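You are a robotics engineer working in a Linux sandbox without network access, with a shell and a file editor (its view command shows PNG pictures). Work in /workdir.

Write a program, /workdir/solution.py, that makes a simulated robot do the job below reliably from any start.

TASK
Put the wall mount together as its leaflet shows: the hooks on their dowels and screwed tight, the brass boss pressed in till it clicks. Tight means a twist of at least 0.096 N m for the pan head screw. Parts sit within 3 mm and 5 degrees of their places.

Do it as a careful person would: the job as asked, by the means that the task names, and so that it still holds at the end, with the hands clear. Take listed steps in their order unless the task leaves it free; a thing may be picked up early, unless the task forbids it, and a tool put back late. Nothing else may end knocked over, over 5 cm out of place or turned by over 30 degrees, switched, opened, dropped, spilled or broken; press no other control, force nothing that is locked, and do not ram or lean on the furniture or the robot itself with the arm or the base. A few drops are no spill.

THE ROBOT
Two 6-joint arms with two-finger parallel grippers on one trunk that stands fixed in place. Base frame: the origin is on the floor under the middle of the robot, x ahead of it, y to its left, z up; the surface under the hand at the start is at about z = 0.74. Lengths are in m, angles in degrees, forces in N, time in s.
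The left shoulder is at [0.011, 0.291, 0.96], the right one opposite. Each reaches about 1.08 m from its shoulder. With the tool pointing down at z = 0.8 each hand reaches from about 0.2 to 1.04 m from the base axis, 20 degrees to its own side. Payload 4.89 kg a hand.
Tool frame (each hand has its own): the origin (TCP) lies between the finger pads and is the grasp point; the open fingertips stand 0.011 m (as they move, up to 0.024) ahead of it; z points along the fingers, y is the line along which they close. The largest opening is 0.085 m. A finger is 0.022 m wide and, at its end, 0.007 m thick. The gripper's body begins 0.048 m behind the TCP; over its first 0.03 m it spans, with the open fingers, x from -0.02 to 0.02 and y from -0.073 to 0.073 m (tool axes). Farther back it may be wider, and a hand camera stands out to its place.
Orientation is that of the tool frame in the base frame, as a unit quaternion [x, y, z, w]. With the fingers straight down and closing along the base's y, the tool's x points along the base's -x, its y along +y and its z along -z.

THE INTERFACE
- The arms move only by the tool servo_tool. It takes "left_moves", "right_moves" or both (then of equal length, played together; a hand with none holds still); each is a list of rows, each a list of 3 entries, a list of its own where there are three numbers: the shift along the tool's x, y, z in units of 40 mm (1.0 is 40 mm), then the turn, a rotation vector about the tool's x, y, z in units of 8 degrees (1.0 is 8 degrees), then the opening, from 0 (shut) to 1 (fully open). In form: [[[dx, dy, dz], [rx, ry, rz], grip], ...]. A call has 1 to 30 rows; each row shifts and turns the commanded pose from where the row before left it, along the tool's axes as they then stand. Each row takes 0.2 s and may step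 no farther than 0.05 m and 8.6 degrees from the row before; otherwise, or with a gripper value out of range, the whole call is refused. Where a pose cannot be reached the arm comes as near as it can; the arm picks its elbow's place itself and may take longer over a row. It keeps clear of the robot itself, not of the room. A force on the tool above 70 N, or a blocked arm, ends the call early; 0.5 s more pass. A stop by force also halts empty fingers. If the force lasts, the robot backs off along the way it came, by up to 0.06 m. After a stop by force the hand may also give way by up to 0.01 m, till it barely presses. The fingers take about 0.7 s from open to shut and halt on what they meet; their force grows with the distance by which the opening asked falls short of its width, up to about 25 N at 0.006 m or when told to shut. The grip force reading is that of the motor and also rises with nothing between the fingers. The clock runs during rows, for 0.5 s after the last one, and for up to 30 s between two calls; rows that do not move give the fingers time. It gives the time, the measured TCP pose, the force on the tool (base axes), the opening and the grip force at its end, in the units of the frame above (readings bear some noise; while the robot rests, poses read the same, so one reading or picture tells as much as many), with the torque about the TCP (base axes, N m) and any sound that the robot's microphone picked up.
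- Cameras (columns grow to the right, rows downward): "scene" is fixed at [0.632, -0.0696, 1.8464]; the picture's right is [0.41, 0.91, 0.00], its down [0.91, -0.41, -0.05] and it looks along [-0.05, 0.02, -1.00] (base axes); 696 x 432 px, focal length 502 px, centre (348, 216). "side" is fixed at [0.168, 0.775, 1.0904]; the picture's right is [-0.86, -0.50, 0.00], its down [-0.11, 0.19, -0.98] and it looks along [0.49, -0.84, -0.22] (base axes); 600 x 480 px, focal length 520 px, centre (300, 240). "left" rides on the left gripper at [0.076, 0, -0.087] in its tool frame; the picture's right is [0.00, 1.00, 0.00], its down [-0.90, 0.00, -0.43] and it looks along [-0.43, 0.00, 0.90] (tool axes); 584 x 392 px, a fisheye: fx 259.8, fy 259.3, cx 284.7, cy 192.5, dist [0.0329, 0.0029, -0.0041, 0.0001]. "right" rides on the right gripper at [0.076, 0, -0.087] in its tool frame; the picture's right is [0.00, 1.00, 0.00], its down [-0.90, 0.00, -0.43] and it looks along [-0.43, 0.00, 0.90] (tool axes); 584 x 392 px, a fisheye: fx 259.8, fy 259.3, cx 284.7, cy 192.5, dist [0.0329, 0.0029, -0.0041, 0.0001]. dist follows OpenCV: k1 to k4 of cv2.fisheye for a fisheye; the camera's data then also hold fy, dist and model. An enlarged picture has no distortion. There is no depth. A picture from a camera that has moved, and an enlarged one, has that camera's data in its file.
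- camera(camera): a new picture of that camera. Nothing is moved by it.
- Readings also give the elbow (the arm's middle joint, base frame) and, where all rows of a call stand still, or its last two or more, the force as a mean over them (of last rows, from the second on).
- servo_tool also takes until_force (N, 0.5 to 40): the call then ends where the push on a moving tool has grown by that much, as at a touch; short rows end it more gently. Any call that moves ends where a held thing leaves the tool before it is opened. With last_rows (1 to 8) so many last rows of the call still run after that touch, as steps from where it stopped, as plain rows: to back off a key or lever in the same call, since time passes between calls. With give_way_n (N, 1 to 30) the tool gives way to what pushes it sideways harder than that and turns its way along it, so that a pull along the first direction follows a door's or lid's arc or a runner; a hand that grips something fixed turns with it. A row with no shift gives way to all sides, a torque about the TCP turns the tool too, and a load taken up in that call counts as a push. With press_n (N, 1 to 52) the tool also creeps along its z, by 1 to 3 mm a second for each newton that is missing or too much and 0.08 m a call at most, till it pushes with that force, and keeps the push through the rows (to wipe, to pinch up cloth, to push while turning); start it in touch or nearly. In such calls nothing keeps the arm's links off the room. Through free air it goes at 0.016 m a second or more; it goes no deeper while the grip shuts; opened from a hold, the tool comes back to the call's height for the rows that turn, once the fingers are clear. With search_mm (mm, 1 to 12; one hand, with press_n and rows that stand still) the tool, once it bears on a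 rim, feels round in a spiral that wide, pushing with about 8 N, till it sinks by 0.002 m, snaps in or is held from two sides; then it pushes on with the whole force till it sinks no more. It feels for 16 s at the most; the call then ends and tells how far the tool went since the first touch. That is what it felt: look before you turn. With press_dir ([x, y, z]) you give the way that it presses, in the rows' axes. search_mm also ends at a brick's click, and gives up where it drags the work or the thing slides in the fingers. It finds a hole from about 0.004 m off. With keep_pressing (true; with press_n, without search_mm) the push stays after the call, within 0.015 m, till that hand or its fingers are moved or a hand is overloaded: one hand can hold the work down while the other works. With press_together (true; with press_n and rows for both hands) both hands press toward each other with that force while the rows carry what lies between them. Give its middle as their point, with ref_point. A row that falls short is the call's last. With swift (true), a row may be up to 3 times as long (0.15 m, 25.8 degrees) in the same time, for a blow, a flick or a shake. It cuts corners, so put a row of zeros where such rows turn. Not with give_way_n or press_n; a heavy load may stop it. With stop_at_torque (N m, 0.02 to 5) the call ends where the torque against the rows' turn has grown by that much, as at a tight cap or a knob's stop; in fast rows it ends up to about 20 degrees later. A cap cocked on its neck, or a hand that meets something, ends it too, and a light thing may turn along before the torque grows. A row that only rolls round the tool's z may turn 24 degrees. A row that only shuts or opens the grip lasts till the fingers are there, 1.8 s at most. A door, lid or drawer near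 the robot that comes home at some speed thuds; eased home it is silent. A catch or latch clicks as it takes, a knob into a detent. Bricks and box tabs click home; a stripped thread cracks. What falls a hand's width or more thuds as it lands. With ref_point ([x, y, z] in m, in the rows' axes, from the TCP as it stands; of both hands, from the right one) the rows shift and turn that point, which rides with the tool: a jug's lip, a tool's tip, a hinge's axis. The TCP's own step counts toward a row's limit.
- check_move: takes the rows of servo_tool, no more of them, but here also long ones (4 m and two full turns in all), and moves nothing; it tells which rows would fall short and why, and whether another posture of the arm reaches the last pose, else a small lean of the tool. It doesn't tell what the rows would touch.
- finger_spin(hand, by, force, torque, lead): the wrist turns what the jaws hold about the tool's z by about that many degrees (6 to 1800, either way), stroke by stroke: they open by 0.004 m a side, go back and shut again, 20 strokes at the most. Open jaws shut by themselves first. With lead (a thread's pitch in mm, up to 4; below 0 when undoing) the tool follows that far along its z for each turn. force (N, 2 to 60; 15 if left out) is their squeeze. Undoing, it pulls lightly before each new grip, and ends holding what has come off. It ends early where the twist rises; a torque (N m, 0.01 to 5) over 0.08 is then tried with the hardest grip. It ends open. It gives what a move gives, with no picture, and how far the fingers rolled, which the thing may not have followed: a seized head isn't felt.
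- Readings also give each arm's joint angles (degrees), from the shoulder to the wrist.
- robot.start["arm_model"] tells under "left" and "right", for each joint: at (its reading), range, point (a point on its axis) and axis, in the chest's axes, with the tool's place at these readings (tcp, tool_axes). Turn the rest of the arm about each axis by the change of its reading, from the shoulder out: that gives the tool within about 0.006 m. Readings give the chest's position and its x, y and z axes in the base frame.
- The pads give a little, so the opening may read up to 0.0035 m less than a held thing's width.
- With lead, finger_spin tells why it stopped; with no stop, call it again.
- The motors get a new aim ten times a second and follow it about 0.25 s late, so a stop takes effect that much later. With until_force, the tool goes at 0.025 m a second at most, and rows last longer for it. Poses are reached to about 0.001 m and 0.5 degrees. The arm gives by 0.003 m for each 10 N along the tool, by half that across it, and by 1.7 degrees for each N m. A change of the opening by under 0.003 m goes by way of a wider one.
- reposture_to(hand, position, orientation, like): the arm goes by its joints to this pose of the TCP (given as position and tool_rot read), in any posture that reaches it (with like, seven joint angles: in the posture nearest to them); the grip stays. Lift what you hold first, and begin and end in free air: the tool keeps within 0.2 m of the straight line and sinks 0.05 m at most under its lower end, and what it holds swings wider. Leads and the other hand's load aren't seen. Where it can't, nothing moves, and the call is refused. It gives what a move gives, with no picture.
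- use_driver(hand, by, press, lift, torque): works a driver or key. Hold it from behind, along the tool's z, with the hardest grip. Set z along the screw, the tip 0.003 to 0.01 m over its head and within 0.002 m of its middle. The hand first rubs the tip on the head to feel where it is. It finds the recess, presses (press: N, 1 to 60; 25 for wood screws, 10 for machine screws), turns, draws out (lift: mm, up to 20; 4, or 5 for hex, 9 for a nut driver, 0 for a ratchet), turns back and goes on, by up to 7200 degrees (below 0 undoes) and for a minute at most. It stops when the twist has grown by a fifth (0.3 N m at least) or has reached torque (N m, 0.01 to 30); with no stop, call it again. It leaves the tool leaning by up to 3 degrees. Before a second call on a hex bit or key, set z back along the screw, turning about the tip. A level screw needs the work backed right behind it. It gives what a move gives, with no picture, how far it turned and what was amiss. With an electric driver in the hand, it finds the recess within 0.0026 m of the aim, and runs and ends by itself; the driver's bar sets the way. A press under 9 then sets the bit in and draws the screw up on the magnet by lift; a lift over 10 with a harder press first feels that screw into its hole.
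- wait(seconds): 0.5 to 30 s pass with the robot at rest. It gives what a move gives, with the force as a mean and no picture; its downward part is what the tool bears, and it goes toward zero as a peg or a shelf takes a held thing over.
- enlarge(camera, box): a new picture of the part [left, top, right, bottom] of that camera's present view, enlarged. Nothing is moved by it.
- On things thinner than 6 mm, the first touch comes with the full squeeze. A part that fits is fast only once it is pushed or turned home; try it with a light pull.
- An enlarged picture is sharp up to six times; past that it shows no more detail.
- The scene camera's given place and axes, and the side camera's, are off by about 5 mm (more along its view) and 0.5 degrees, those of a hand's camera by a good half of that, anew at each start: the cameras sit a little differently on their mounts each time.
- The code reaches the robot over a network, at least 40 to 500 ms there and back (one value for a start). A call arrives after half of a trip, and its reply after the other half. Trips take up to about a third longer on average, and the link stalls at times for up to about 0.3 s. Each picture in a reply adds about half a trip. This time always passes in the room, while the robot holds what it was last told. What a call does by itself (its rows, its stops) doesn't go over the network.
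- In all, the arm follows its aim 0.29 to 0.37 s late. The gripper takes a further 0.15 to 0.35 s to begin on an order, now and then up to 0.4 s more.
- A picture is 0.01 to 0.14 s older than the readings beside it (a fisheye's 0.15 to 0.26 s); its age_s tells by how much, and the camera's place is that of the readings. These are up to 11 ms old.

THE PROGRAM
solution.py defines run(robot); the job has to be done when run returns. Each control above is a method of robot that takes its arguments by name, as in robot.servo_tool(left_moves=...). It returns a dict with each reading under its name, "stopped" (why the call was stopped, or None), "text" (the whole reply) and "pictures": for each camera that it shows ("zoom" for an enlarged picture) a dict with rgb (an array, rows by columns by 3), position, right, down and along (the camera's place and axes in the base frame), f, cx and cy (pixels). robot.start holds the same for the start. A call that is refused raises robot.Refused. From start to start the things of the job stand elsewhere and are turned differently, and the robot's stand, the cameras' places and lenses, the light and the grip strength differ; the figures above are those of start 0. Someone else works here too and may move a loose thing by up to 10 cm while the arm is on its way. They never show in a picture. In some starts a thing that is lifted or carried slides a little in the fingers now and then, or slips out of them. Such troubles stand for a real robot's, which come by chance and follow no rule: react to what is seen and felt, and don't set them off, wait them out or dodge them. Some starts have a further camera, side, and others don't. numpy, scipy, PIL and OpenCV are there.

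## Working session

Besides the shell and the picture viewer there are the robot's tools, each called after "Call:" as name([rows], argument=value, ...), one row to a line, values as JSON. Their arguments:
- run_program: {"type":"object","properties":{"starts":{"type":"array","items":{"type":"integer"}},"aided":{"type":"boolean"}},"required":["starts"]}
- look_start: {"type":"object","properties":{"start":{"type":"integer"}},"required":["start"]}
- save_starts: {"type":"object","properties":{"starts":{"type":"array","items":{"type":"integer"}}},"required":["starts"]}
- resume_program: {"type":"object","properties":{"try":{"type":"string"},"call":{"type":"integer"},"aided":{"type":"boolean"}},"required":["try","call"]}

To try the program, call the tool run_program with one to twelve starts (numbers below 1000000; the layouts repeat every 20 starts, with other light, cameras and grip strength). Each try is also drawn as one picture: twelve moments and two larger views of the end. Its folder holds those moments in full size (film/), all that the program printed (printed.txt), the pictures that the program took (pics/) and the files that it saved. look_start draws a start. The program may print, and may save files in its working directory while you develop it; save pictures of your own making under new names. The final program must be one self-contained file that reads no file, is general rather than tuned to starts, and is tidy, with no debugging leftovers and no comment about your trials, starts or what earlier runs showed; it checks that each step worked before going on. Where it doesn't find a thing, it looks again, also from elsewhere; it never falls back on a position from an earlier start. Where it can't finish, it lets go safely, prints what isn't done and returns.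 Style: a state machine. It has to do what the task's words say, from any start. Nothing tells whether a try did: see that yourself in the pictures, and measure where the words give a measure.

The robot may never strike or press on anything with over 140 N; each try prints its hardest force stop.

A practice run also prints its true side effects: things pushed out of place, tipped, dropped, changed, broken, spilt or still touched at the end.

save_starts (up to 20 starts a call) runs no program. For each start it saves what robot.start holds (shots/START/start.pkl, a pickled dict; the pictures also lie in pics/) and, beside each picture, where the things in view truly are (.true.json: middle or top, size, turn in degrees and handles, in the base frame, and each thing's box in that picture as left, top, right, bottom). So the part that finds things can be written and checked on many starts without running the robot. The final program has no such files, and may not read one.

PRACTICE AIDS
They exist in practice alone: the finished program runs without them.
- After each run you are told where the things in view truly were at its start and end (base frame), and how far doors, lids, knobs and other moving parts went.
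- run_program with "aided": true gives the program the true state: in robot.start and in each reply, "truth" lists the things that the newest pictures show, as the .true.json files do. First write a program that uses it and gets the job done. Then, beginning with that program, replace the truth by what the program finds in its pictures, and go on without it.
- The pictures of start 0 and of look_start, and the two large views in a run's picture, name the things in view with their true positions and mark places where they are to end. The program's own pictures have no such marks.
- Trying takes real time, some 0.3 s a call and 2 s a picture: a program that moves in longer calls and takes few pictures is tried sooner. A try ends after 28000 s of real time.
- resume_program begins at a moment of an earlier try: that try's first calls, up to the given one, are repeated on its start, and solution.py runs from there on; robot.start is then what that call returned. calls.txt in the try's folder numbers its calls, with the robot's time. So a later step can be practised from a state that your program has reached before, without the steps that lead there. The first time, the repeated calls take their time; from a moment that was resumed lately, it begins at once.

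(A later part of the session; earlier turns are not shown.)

```bash
cd /workdir; grep -n -A14 '== DRIVE' runs/010_start2/log.txt | cut -c1-900 | head -50; echo ======; grep -n -A14 '== DRIVE' runs/010_start1/log.txt | cut -c1-900 | head -30; echo =====;  grep -n -A14 '== DRIVE' runs/010_start0/log.txt | cut -c1-900 | grep -v time_s
```

```text
485: 305.7 == DRIVE tighten the left screw
486- 308.4     #188 servo_ r n2  at [-41.8  73.3 177.9] F[ 0.4  0.  -1.1] w27.9 {"right joints allow a turn about the tool's z of": [150.0, -190.0]}
487- 308.4         err [-0.05  0.37  0.38] [ 0.01 -0.35  0.09]
488- 309.6     #189 servo_ r n2  at [-41.8  73.3 177.6] F[ 0.5  0.1 -0.4] w27.9 {"right joints allow a turn about the tool's z of": [150.0, -190.0]}
489- 309.6         err [-0.05  0.37  0.08] [-0.11  0.22  0.09]
490- 369.2     #190 use_dr r n0 {'hand': 'right', 'by': 7200, 'press': 10, 'lift': 4, 'torque': 0.2} at [-43.7  72.9 169. ] F[-0.2  0.3 -1.3] w27.9 {'turned': 714.0}
491- 369.2 time_s: 369.2 | left_position: [0.8061, 0.1708, 0.9593] | left_tool_rot: [0.837, 0.481, -0.228, 0.13] | left_wrist_force: [-0.8, 0.2, -0.8] | left_ft_torque: [0.04, -0.01, -0.02] | left_grip_width: 0.0853 | left_finger_force: 0.1 | left_joint angles: [0.7, 49.6, 0.0, 46.2, 79.6, 64.0, -123.3] | left_elbow: [0.3816, 0.4082, 1.2353] | right_position: [0.7193, 0.0219, 0.939] | right_tool_rot: [0.81, 0.586, 0.001, 0.003] | right_wrist_force: [-0.2, 0.3, -1.3] | right_ft_torque: [0.0, -0.01, 0.02] | right_grip_width: 0.0279 | right_finger_force: 39.0 | right_joint angles: [24.2, 44.6, 0.0, 57.5, 102.2, 90.3, 132.5] | right_elbow: [0.3282, -0.293, 1.2607] | chest position: [-0.0002, -0.0001, 0.96] | chest axes: [[1.0, 0.0, 0.0], [0.0, 1.0, 0.0], [0.0, 0.0, 1.0]] | turned: 714.0
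492- 421.2     #191 use_dr r n0 {'hand': 'right', 'by': 7200, 'press': 10, 'lift': 4, 'torque': 0.2} at [-42.9  72.1 163.2] F[ 0.   0.  -0.7] w27.9 {'turned': 910.0}
493- 421.2 time_s: 421.2 | left_position: [0.8061, 0.1708, 0.9593] | left_tool_rot: [0.837, 0.481, -0.228, 0.13] | left_wrist_force: [0.0, -0.1, 0.1] | left_ft_torque: [-0.02, -0.02, 0.0] | left_grip_width: 0.0853 | left_finger_force: 0.1 | left_joint angles: [0.7, 49.6, 0.0, 46.2, 79.6, 64.0, -123.3] | left_elbow: [0.3816, 0.4082, 1.2353] | right_position: [0.7201, 0.0211, 0.9332] | right_tool_rot: [0.699, 0.715, -0.002, 0.004] | right_wrist_force: [0.0, 0.0, -0.7] | right_ft_torque: [0.02, 0.03, 0.01] | right_grip_width: 0.0279 | right_finger_force: 38.6 | right_joint angles: [24.2, 45.0, 0.0, 57.6, 102.6, 90.6, 112.9] | right_elbow: [0.3285, -0.2898, 1.2616] | chest position: [-0.0002, -0.0001, 0.96] | chest axes: [[1.0, 0.0, 0.0], [0.0, 1.0, 0.0], [0.0, 0.0, 1.0]] | turned: 910.0
494- 442.6     #192 use_dr r n0 {'hand': 'right', 'by': 7200, 'press': 10, 'lift': 4, 'torque': 0.2} at [-42.2  72.7 157.3] F[ 0.4 -0.5  1.3] w27.9 {'stopped': 'the twist has grown', 'turned': 285.0}
495- 442.6 time_s: 442.6 | left_position: [0.806, 0.1708, 0.9594] | left_tool_rot: [0.837, 0.481, -0.228, 0.13] | left_wrist_force: [0.8, 0.2, 1.1] | left_ft_torque: [-0.03, -0.01, 0.0] | left_grip_width: 0.0853 | left_finger_force: 0.1 | left_joint angles: [0.7, 49.6, 0.0, 46.2, 79.6, 64.0, -123.3] | left_elbow: [0.3816, 0.4069, 1.2318] | right_position: [0.7208, 0.0217, 0.9273] | right_tool_rot: [-0.362, 0.932, -0.001, 0.012] | right_wrist_force: [0.4, -0.5, 1.3] | right_ft_torque: [-0.03, 0.0, 0.01] | right_grip_width: 0.0279 | right_finger_force: 38.6 | right_joint angles: [24.1, 44.5, 0.0, 59.6, 105.5, 90.2, -18.4] | right_elbow: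 [0.3277, -0.2904, 1.2649] | chest position: [-0.0002, -0.0001, 0.96] | chest axes: [[1.0, 0.0, 0.0], [0.0, 1.0, 0.0], [0.0, 0.0, 1.0]] | turned: 285.0 | stopped: the twist has grown
496- 444.2     #193 servo_ r n4  at [-42.   71.7 178. ] F[ 0.2  0.  -0.5] w27.9 {"right joints allow a turn about the tool's z of": [190.0, -150.0]}
497- 444.2         err [ 0.2 -1.   0.7] [-0.04  0.11  0.26]
498- 444.2 truth [('dowel', [3.0, 72.0, 1.0], 101.0, 0), ('hook', [-12.0, -71.0, 37.0], -90.0, 0), ('dowel', [3.0, -71.0, 1.0], 33.0, 0), ('hook', [-12.0, 72.0, 37.0], -90.0, 0), ('screw', [-41.0, 73.0, 3.0], 130.0, 0), ('screw', [-41.0, -71.0, 14.0], -86.0, 0), ('boss', [-21.0, -313.0, -8.0], 146.0, 0), ('screwdriver', [-41.0, 72.0, 120.0], -46.0, 0), ('plaque', [-1.0, 1.0, -9.0], -90.0, 0)]
499- 444.2 == NEXT_STEP tighten the left screw
--
512: 448.0 == DRIVE tighten the right screw
513- 450.5     #197 servo_ r n2  at [-41.5 -71.8 176. ] F[ 0.4  0.1 -0.8] w27.9 {"right joints allow a turn about the tool's z of": [160.0, -180.0]}
514- 450.5         err [ 1.11 -0.56 -0.64] [-0.21 -0.07  0.37]
515- 451.7     #198 servo_ r n2  at [-42.5 -72.  177.1] F[ 0.   0.2 -0.4] w27.9 {"right joints allow a turn about the tool's z of": [160.0, -180.0]}
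516- 451.7         err [ 0.11 -0.76  0.46] [ 0.25  0.16 -0.08]
517- 513.4     #199 use_dr r n0 {'hand': 'right', 'by': 7200, 'press': 10, 'lift': 4, 'torque': 0.2} at [-45.9 -70.8 169.5] F[ 0.5  0.5 -0.5] w27.9 {'turned': 473.0}
518- 513.4 time_s: 513.4 | left_position: [0.8061, 0.1708, 0.9593] | left_tool_rot: [0.837, 0.481, -0.228, 0.13] | left_wrist_force: [-0.7, 0.6, 0.0] | left_ft_torque: [0.02, -0.01, 0.01] | left_grip_width: 0.0853 | left_finger_force: 0.1 | left_joint angles: [0.7, 49.6, 0.0, 46.2, 79.6, 64.0, -123.3] | left_elbow: [0.3832, 0.4094, 1.236] | right_position: [0.7171, -0.1218, 0.9395] | right_tool_rot: [0.873, 0.488, 0.0, 0.009] | right_wrist_force: [0.5, 0.5, -0.5] | right_ft_torque: [-0.01, -0.02, -0.01] | right_grip_width: 0.0279 | right_finger_force: 38.4 | right_joint angles: [14.1, 34.3, 0.0, 75.1, 109.6, 91.0, 135.7] | right_elbow: [0.2894, -0.3556, 1.3091] | chest position: [-0.0002, -0.0001, 0.96] | chest axes: [[1.0, 0.0, 0.0], [0.0, 1.0, 0.0], [0.0, 0.0, 1.0]] | turned: 473.0
519- 567.1     #200 use_dr r n0 {'hand': 'right', 'by': 7200, 'press': 10, 'lift': 4, 'torque': 0.2} at [-44.7 -71.4 164.1] F[-0.9 -0.1 -1.4] w27.9 {'turned': 995.0}
520- 567.1 time_s: 567.1 | left_position: [0.8061, 0.1708, 0.9593] | left_tool_rot: [0.837, 0.481, -0.228, 0.13] | left_wrist_force: [-0.1, 0.0, 0.7] | left_ft_torque: [-0.02, 0.01, 0.02] | left_grip_width: 0.0853 | left_finger_force: 0.1 | left_joint angles: [0.7, 49.6, 0.0, 46.2, 79.6, 64.0, -123.3] | left_elbow: [0.3844, 0.4081, 1.2366] | right_position: [0.7183, -0.1224, 0.9341] | right_tool_rot: [0.827, 0.561, -0.003, 0.013] | right_wrist_force: [-0.9, -0.1, -1.4] | right_ft_torque: [0.0, -0.02, 0.04] | right_grip_width: 0.0279 | right_finger_force: 38.5 | right_joint angles: [14.1, 34.7, 0.0, 75.2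, 110.0, 91.5, 125.8] | right_elbow: [0.2931, -0.3557, 1.3096] | chest position: [-0.0002, -0.0001, 0.96] | chest axes: [[1.0, 0.0, 0.0], [0.0, 1.0, 0.0], [0.0, 0.0, 1.0]] | turned: 995.0
521- 603.7     #201 use_dr r n0 {'hand': 'right', 'by': 7200, 'press': 10, 'lift': 4, 'torque': 0.2} at [-44.3 -70.2 156.9] F[1.  0.8 1.2] w27.9 {'stopped': 'the twist has grown', 'turned': 549.0}
522- 603.7 time_s: 603.7 | left_position: [0.806, 0.1708, 0.9594] | left_tool_rot: [0.837, 0.481, -0.228, 0.13] | left_wrist_force: [0.4, 0.3, 0.0] | left_ft_torque: [0.01, -0.03, -0.01] | left_grip_width: 0.0853 | left_finger_force: 0.1 | left_joint angles: [0.7, 49.6, 0.0, 46.2, 79.6, 64.0, -123.3] | left_elbow: [0.3845, 0.4081, 1.235] | right_position: [0.7187, -0.1212, 0.9269] | right_tool_rot: [0.124, 0.992, -0.004, 0.027] | right_wrist_force: [1.0, 0.8, 1.2] | right_ft_torque: [0.06, -0.03, 0.03] | right_grip_width: 0.0279 | right_finger_force: 38.6 | right_joint angles: [14.2, 34.0, 0.0, 78.2, 115.0, 91.5, 28.5] | right_elbow: [0.2882, -0.3553, 1.3122] | chest position: [-0.0002, -0.0001, 0.96] | chest axes: [[1.0, 0.0, 0.0], [0.0, 1.0, 0.0], [0.0, 0.0, 1.0]] | turned: 549.0 | stopped: the twist has grown
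523- 605.3     #202 servo_ r n4  at [-44.3 -70.4 176.8] F[ 0.3 -0.5 -0.7] w27.9 {"right joints allow a turn about the tool's z of": [140.0, -200.0]}
524- 605.3         err [ 0.  -0.2 -0.1] [-0.12  0.02  0.22]
525- 605.3 truth [('dowel', [6.0, 72.0, 1.0], 100.0, 0), ('hook', [-12.0, -72.0, 37.0], -91.0, 0), ('dowel', [4.0, -72.0, 1.0], 33.0, 0), ('hook', [-10.0, 72.0, 37.0], -91.0, 0), ('screw', [-39.0, 72.0, 3.0], 130.0, 0), ('screw', [-41.0, -72.0, 3.0], -105.0, 0), ('boss', [-21.0, -313.0, -8.0], 146.0, 0), ('screwdriver', [-43.0, -71.0, 119.0], -101.0, 1), ('plaque', [0.0, 0.0, -9.0], -91.0, 0)]
526- 605.3 == NEXT_STEP tighten the right screw
======
656: 382.4 == DRIVE tighten the left screw
657- 385.1     #230 servo_ r n2  at [-39.4  75.  176.4] F[-0.3  0.7 -1.1] w27.8 {"right joints allow a turn about the tool's z of": [150.0, -190.0]}
658- 385.1         err [-0.18  0.67 -1.16] [-0.13 -0.    0.07]
659- 386.2     #231 servo_ r n2  at [-38.2  74.2 177.2] F[ 0.2  0.2 -0.5] w27.8 {"right joints allow a turn about the tool's z of": [150.0, -190.0]}
660- 386.2         err [ 1.02 -0.13 -0.36] [-0.13  0.   -0.04]
661- 387.5     #232 servo_ r n2  at [-39.   73.9 177.7] F[-0.1  0.4  0.5] w27.8 {"right joints allow a turn about the tool's z of": [150.0, -190.0]}
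662- 387.5         err [ 0.22 -0.43  0.14] [-0.13 -0.    0.07]
663- 446.0     #233 use_dr r n0 {'hand': 'right', 'by': 7200, 'press': 10, 'lift': 4, 'torque': 0.2} at [-44.3  71.7 170.2] F[-0.4  0.5 -0.8] w27.8 {'turned': 664.0}
664- 446.0 time_s: 446.0 | left_position: [0.7513, 0.1219, 0.9591] | left_tool_rot: [0.836, 0.483, -0.227, 0.128] | left_wrist_force: [-0.6, -0.3, 0.6] | left_ft_torque: [0.0, 0.01, 0.0] | left_grip_width: 0.0847 | left_finger_force: 0.1 | left_joint angles: [4.5, 42.3, 0.0, 59.7, 87.5, 63.1, -118.9] | left_elbow: [0.3436, 0.391, 1.2724] | right_position: [0.6687, -0.0283, 0.9402] | right_tool_rot: [0.854, 0.52, 0.002, 0.006] | right_wrist_force: [-0.4, 0.5, -0.8] | right_ft_torque: [0.02, -0.02, -0.01] | right_grip_width: 0.0278 | right_finger_force: 26.9 | right_joint angles: [22.3, 34.5, 0.0, 74.7, 109.4, 90.6, 139.7] | right_elbow: [0.2802, -0.3228, 1.3106] | chest position: [-0.0, 0.0001, 0.9598] | chest axes: [[1.0, 0.0, 0.0], [0.0, 1.0, 0.0], [0.0, 0.0, 1.0]] | turned: 664.0
665- 500.0     #234 use_dr r n0 {'hand': 'right', 'by': 7200, 'press': 10, 'lift': 4, 'torque': 0.2} at [-44.2  71.  165.9] F[ 0.9 -0.4 -1.3] w27.8 {'turned': 907.0}
666- 500.0 time_s: 500.0 | left_position: [0.7513, 0.1219, 0.9592] | left_tool_rot: [0.836, 0.483, -0.227, 0.128] | left_wrist_force: [0.7, -0.5, 0.3] | left_ft_torque: [0.0, 0.02, -0.01] | left_grip_width: 0.0847 | left_finger_force: 0.0 | left_joint angles: [4.5, 42.3, 0.0, 59.7, 87.5, 63.1, -118.9] | left_elbow: [0.3436, 0.391, 1.2724] | right_position: [0.6688, -0.029, 0.9359] | right_tool_rot: [0.843, 0.537, -0.002, 0.005] | right_wrist_force: [0.9, -0.4, -1.3] | right_ft_torque: [0.01, -0.01, 0.02] | right_grip_width: 0.0278 | right_finger_force: 26.8 | right_joint angles: [22.2, 34.8, 0.0, 74.7, 109.4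, 90.6, 137.2] | right_elbow: [0.282, -0.3203, 1.3077] | chest position: [-0.0, 0.0001, 0.9598] | chest axes: [[1.0, 0.0, 0.0], [0.0, 1.0, 0.0], [0.0, 0.0, 1.0]] | turned: 907.0
667- 529.1     #235 use_dr r n0 {'hand': 'right', 'by': 7200, 'press': 10, 'lift': 4, 'torque': 0.2} at [-44.1  71.3 157.2] F[ 0.3  0.4 -0.3] w27.8 {'stopped': 'the twist has grown', 'turned': 507.0}
668- 529.1 time_s: 529.1 | left_position: [0.7516, 0.122, 0.9594] | left_tool_rot: [0.836, 0.483, -0.227, 0.128] | left_wrist_force: [0.1, 0.0, 0.2] | left_ft_torque: [0.01, 0.03, 0.0] | left_grip_width: 0.0847 | left_finger_force: 0.0 | left_joint angles: [4.5, 42.3, 0.0, 59.6, 87.5, 63.1, -118.9] | left_elbow: [0.3436, 0.391, 1.2724] | right_position: [0.6689, -0.0287, 0.9272] | right_tool_rot: [0.57, 0.822, 0.002, 0.02] | right_wrist_force: [0.3, 0.4, -0.3] | right_ft_torque: [-0.02, -0.13, -0.04] | right_grip_width: 0.0278 | right_finger_force: 27.0 | right_joint angles: [22.6, 34.7, 0.0, 76.7, 112.8, 91.8, 92.1] | right_elbow: [0.2806, -0.3156, 1.3102] | chest position: [-0.0, 0.0001, 0.9598] | chest axes: [[1.0, 0.0001, 0.0001], [-0.0001, 1.0, 0.0], [-0.0001, 0.0, 1.0]] | turned: 507.0 | stopped: the twist has grown
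669- 530.7     #236 servo_ r n4  at [-42.8  71.4 177.2] F[ 0.3 -0.1 -3.6] w27.8 {"right joints allow a turn about the tool's z of": [80.0, -260.0]}
670- 530.7         err [1.3 0.1 0. ] [-0.15  0.38 -0.01]
=====
531: 311.4 == DRIVE tighten the left screw
532- 313.7     #205 servo_ r n2  at [-41.1  74.2 176.3] F[ 0.3 -0.4 -0.6] w27.9 {"right joints allow a turn about the tool's z of": [150.0, -200.0]}
533- 313.7         err [-0.26  0.76 -0.05] [ 0.37  0.04 -0.2 ]
534- 314.8     #206 servo_ r n2  at [-40.   73.7 177.2] F[-0.6 -0.2  0.3] w27.9 {"right joints allow a turn about the tool's z of": [150.0, -200.0]}
535- 314.8         err [0.84 0.26 0.85] [-0.09  0.27 -0.2 ]
536- 315.8     #207 servo_ r n2  at [-40.   73.7 176.8] F[ 0.1 -0.7 -1.2] w27.9 {"right joints allow a turn about the tool's z of": [150.0, -200.0]}
537- 315.8         err [0.84 0.26 0.45] [-0.21 -0.3   0.37]
538- 316.9     #208 servo_ r n2  at [-40.6  72.5 176.5] F[ 0.1  0.  -1.8] w27.9 {"right joints allow a turn about the tool's z of": [150.0, -200.0]}
539- 316.9         err [ 0.24 -0.94  0.15] [ 0.48  0.04 -0.2 ]
540- 317.9     #209 servo_ r n2  at [-41.3  74.  176.3] F[ 0.1 -0.8  0.5] w27.9 {"right joints allow a turn about the tool's z of": [150.0, -200.0]}
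541- 317.9         err [-0.46  0.56 -0.05] [-0.2  -0.18 -0.21]
542- 375.1     #210 use_dr r n0 {'hand': 'right', 'by': 7200, 'press': 10, 'lift': 4, 'torque': 0.2} at [-42.8  71.9 169.1] F[-0.5  0.7 -0.1] w27.9 {'turned': 684.0}
544- 427.1     #211 use_dr r n0 {'hand': 'right', 'by': 7200, 'press': 10, 'lift': 4, 'torque': 0.2} at [-44.   71.4 164.4] F[-0.1  0.5 -1.2] w27.9 {'turned': 919.0}
--
564: 460.6 == DRIVE tighten the right screw
565- 462.9     #217 servo_ r n2  at [-42.5 -72.  175. ] F[ 0.2 -0.5  0.2] w27.4 {"right joints allow a turn about the tool's z of": [160.0, -190.0]}
566- 462.9         err [-0.42 -0.98 -0.45] [ 0.18  0.13 -0.18]
567- 463.9     #218 servo_ r n2  at [-42.8 -69.3 174.5] F[-0.3  0.  -0.6] w27.4 {"right joints allow a turn about the tool's z of": [160.0, -190.0]}
568- 463.9         err [-0.72  1.72 -0.95] [-0.4  -0.22  0.27]
569- 464.9     #219 servo_ r n2  at [-42.5 -71.9 176.3] F[ 0.4  0.4 -0.7] w27.4 {"right joints allow a turn about the tool's z of": [160.0, -190.0]}
570- 464.9         err [-0.42 -0.88  0.85] [ 0.18  0.13 -0.18]
571- 466.0     #220 servo_ r n2  at [-41.3 -71.3 176.2] F[ 0.  -0.6 -1.2] w27.4 {"right joints allow a turn about the tool's z of": [160.0, -190.0]}
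572- 466.0         err [ 0.78 -0.28  0.75] [ 0.18  0.13 -0.18]
573- 467.0     #221 servo_ r n2  at [-43.  -71.9 175.5] F[-0.2 -0.3 -1.8] w27.4 {"right joints allow a turn about the tool's z of": [160.0, -190.0]}
574- 467.0         err [-0.92 -0.88  0.05] [-0.06 -0.44  0.39]
575- 535.8     #222 use_dr r n0 {'hand': 'right', 'by': 7200, 'press': 10, 'lift': 4, 'torque': 0.2} at [-48.5 -71.9 167.5] F[-0.6 -0.1 -0.4] w27.4 {'turned': 834.0}
577- 588.1     #223 use_dr r n0 {'hand': 'right', 'by': 7200, 'press': 10, 'lift': 4, 'torque': 0.2} at [-49.1 -71.7 162.1] F[ 0.  -0.5 -1.7] w27.4 {'turned': 911.0}
```

View /workdir/runs/010_start0/film.png

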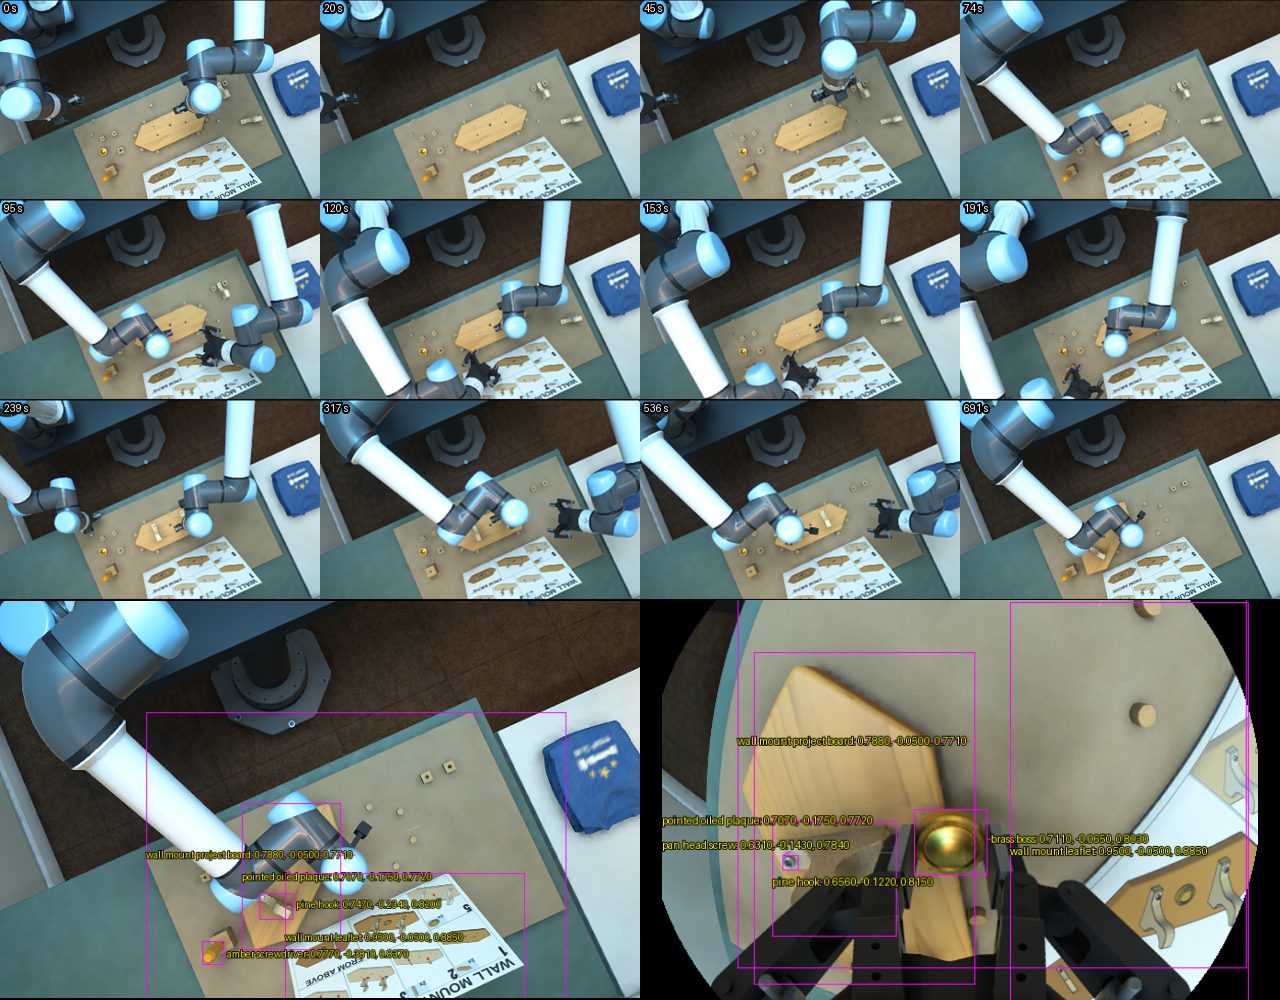

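```bash
cd /workdir && ls && ls runs | tail -20 && wc -l src/*.py && cat build.sh
```

```text
__pycache__
base.py
build.sh
cal1.py
cal2.py
dev.py
e1.py
e2.py
e3.py
e4.py
e5.py
e6.py
e7.py
e8.py
h2.py
holes.py
m2.py
m3.py
meas.py
mont.py
pics
runs
shots
solution.py
src
start0
t1.py
t2.py
t3.py
t4.py
t5.py
t6.py
t7.py
tr.py
v
002_start0
003_start0
004_start0
005_start0
006_start0
007_start0
008_start0
009_start0
009_start11
009_start3
009_start4
009_start5
009_start7
010_start0
010_start1
010_start2
010_start4
  286 src/p1.py
  262 src/p2.py
  349 src/p3.py
  275 src/p4.py
  358 src/p5.py
   76 src/tail.py
 1606 total
#!/bin/sh
cd /workdir; cat src/p[0-9].py > solution.py; [ "$1" = final ] || cat src/tail.py >> solution.py; python3 -m py_compile solution.py; wc -l solution.py
```

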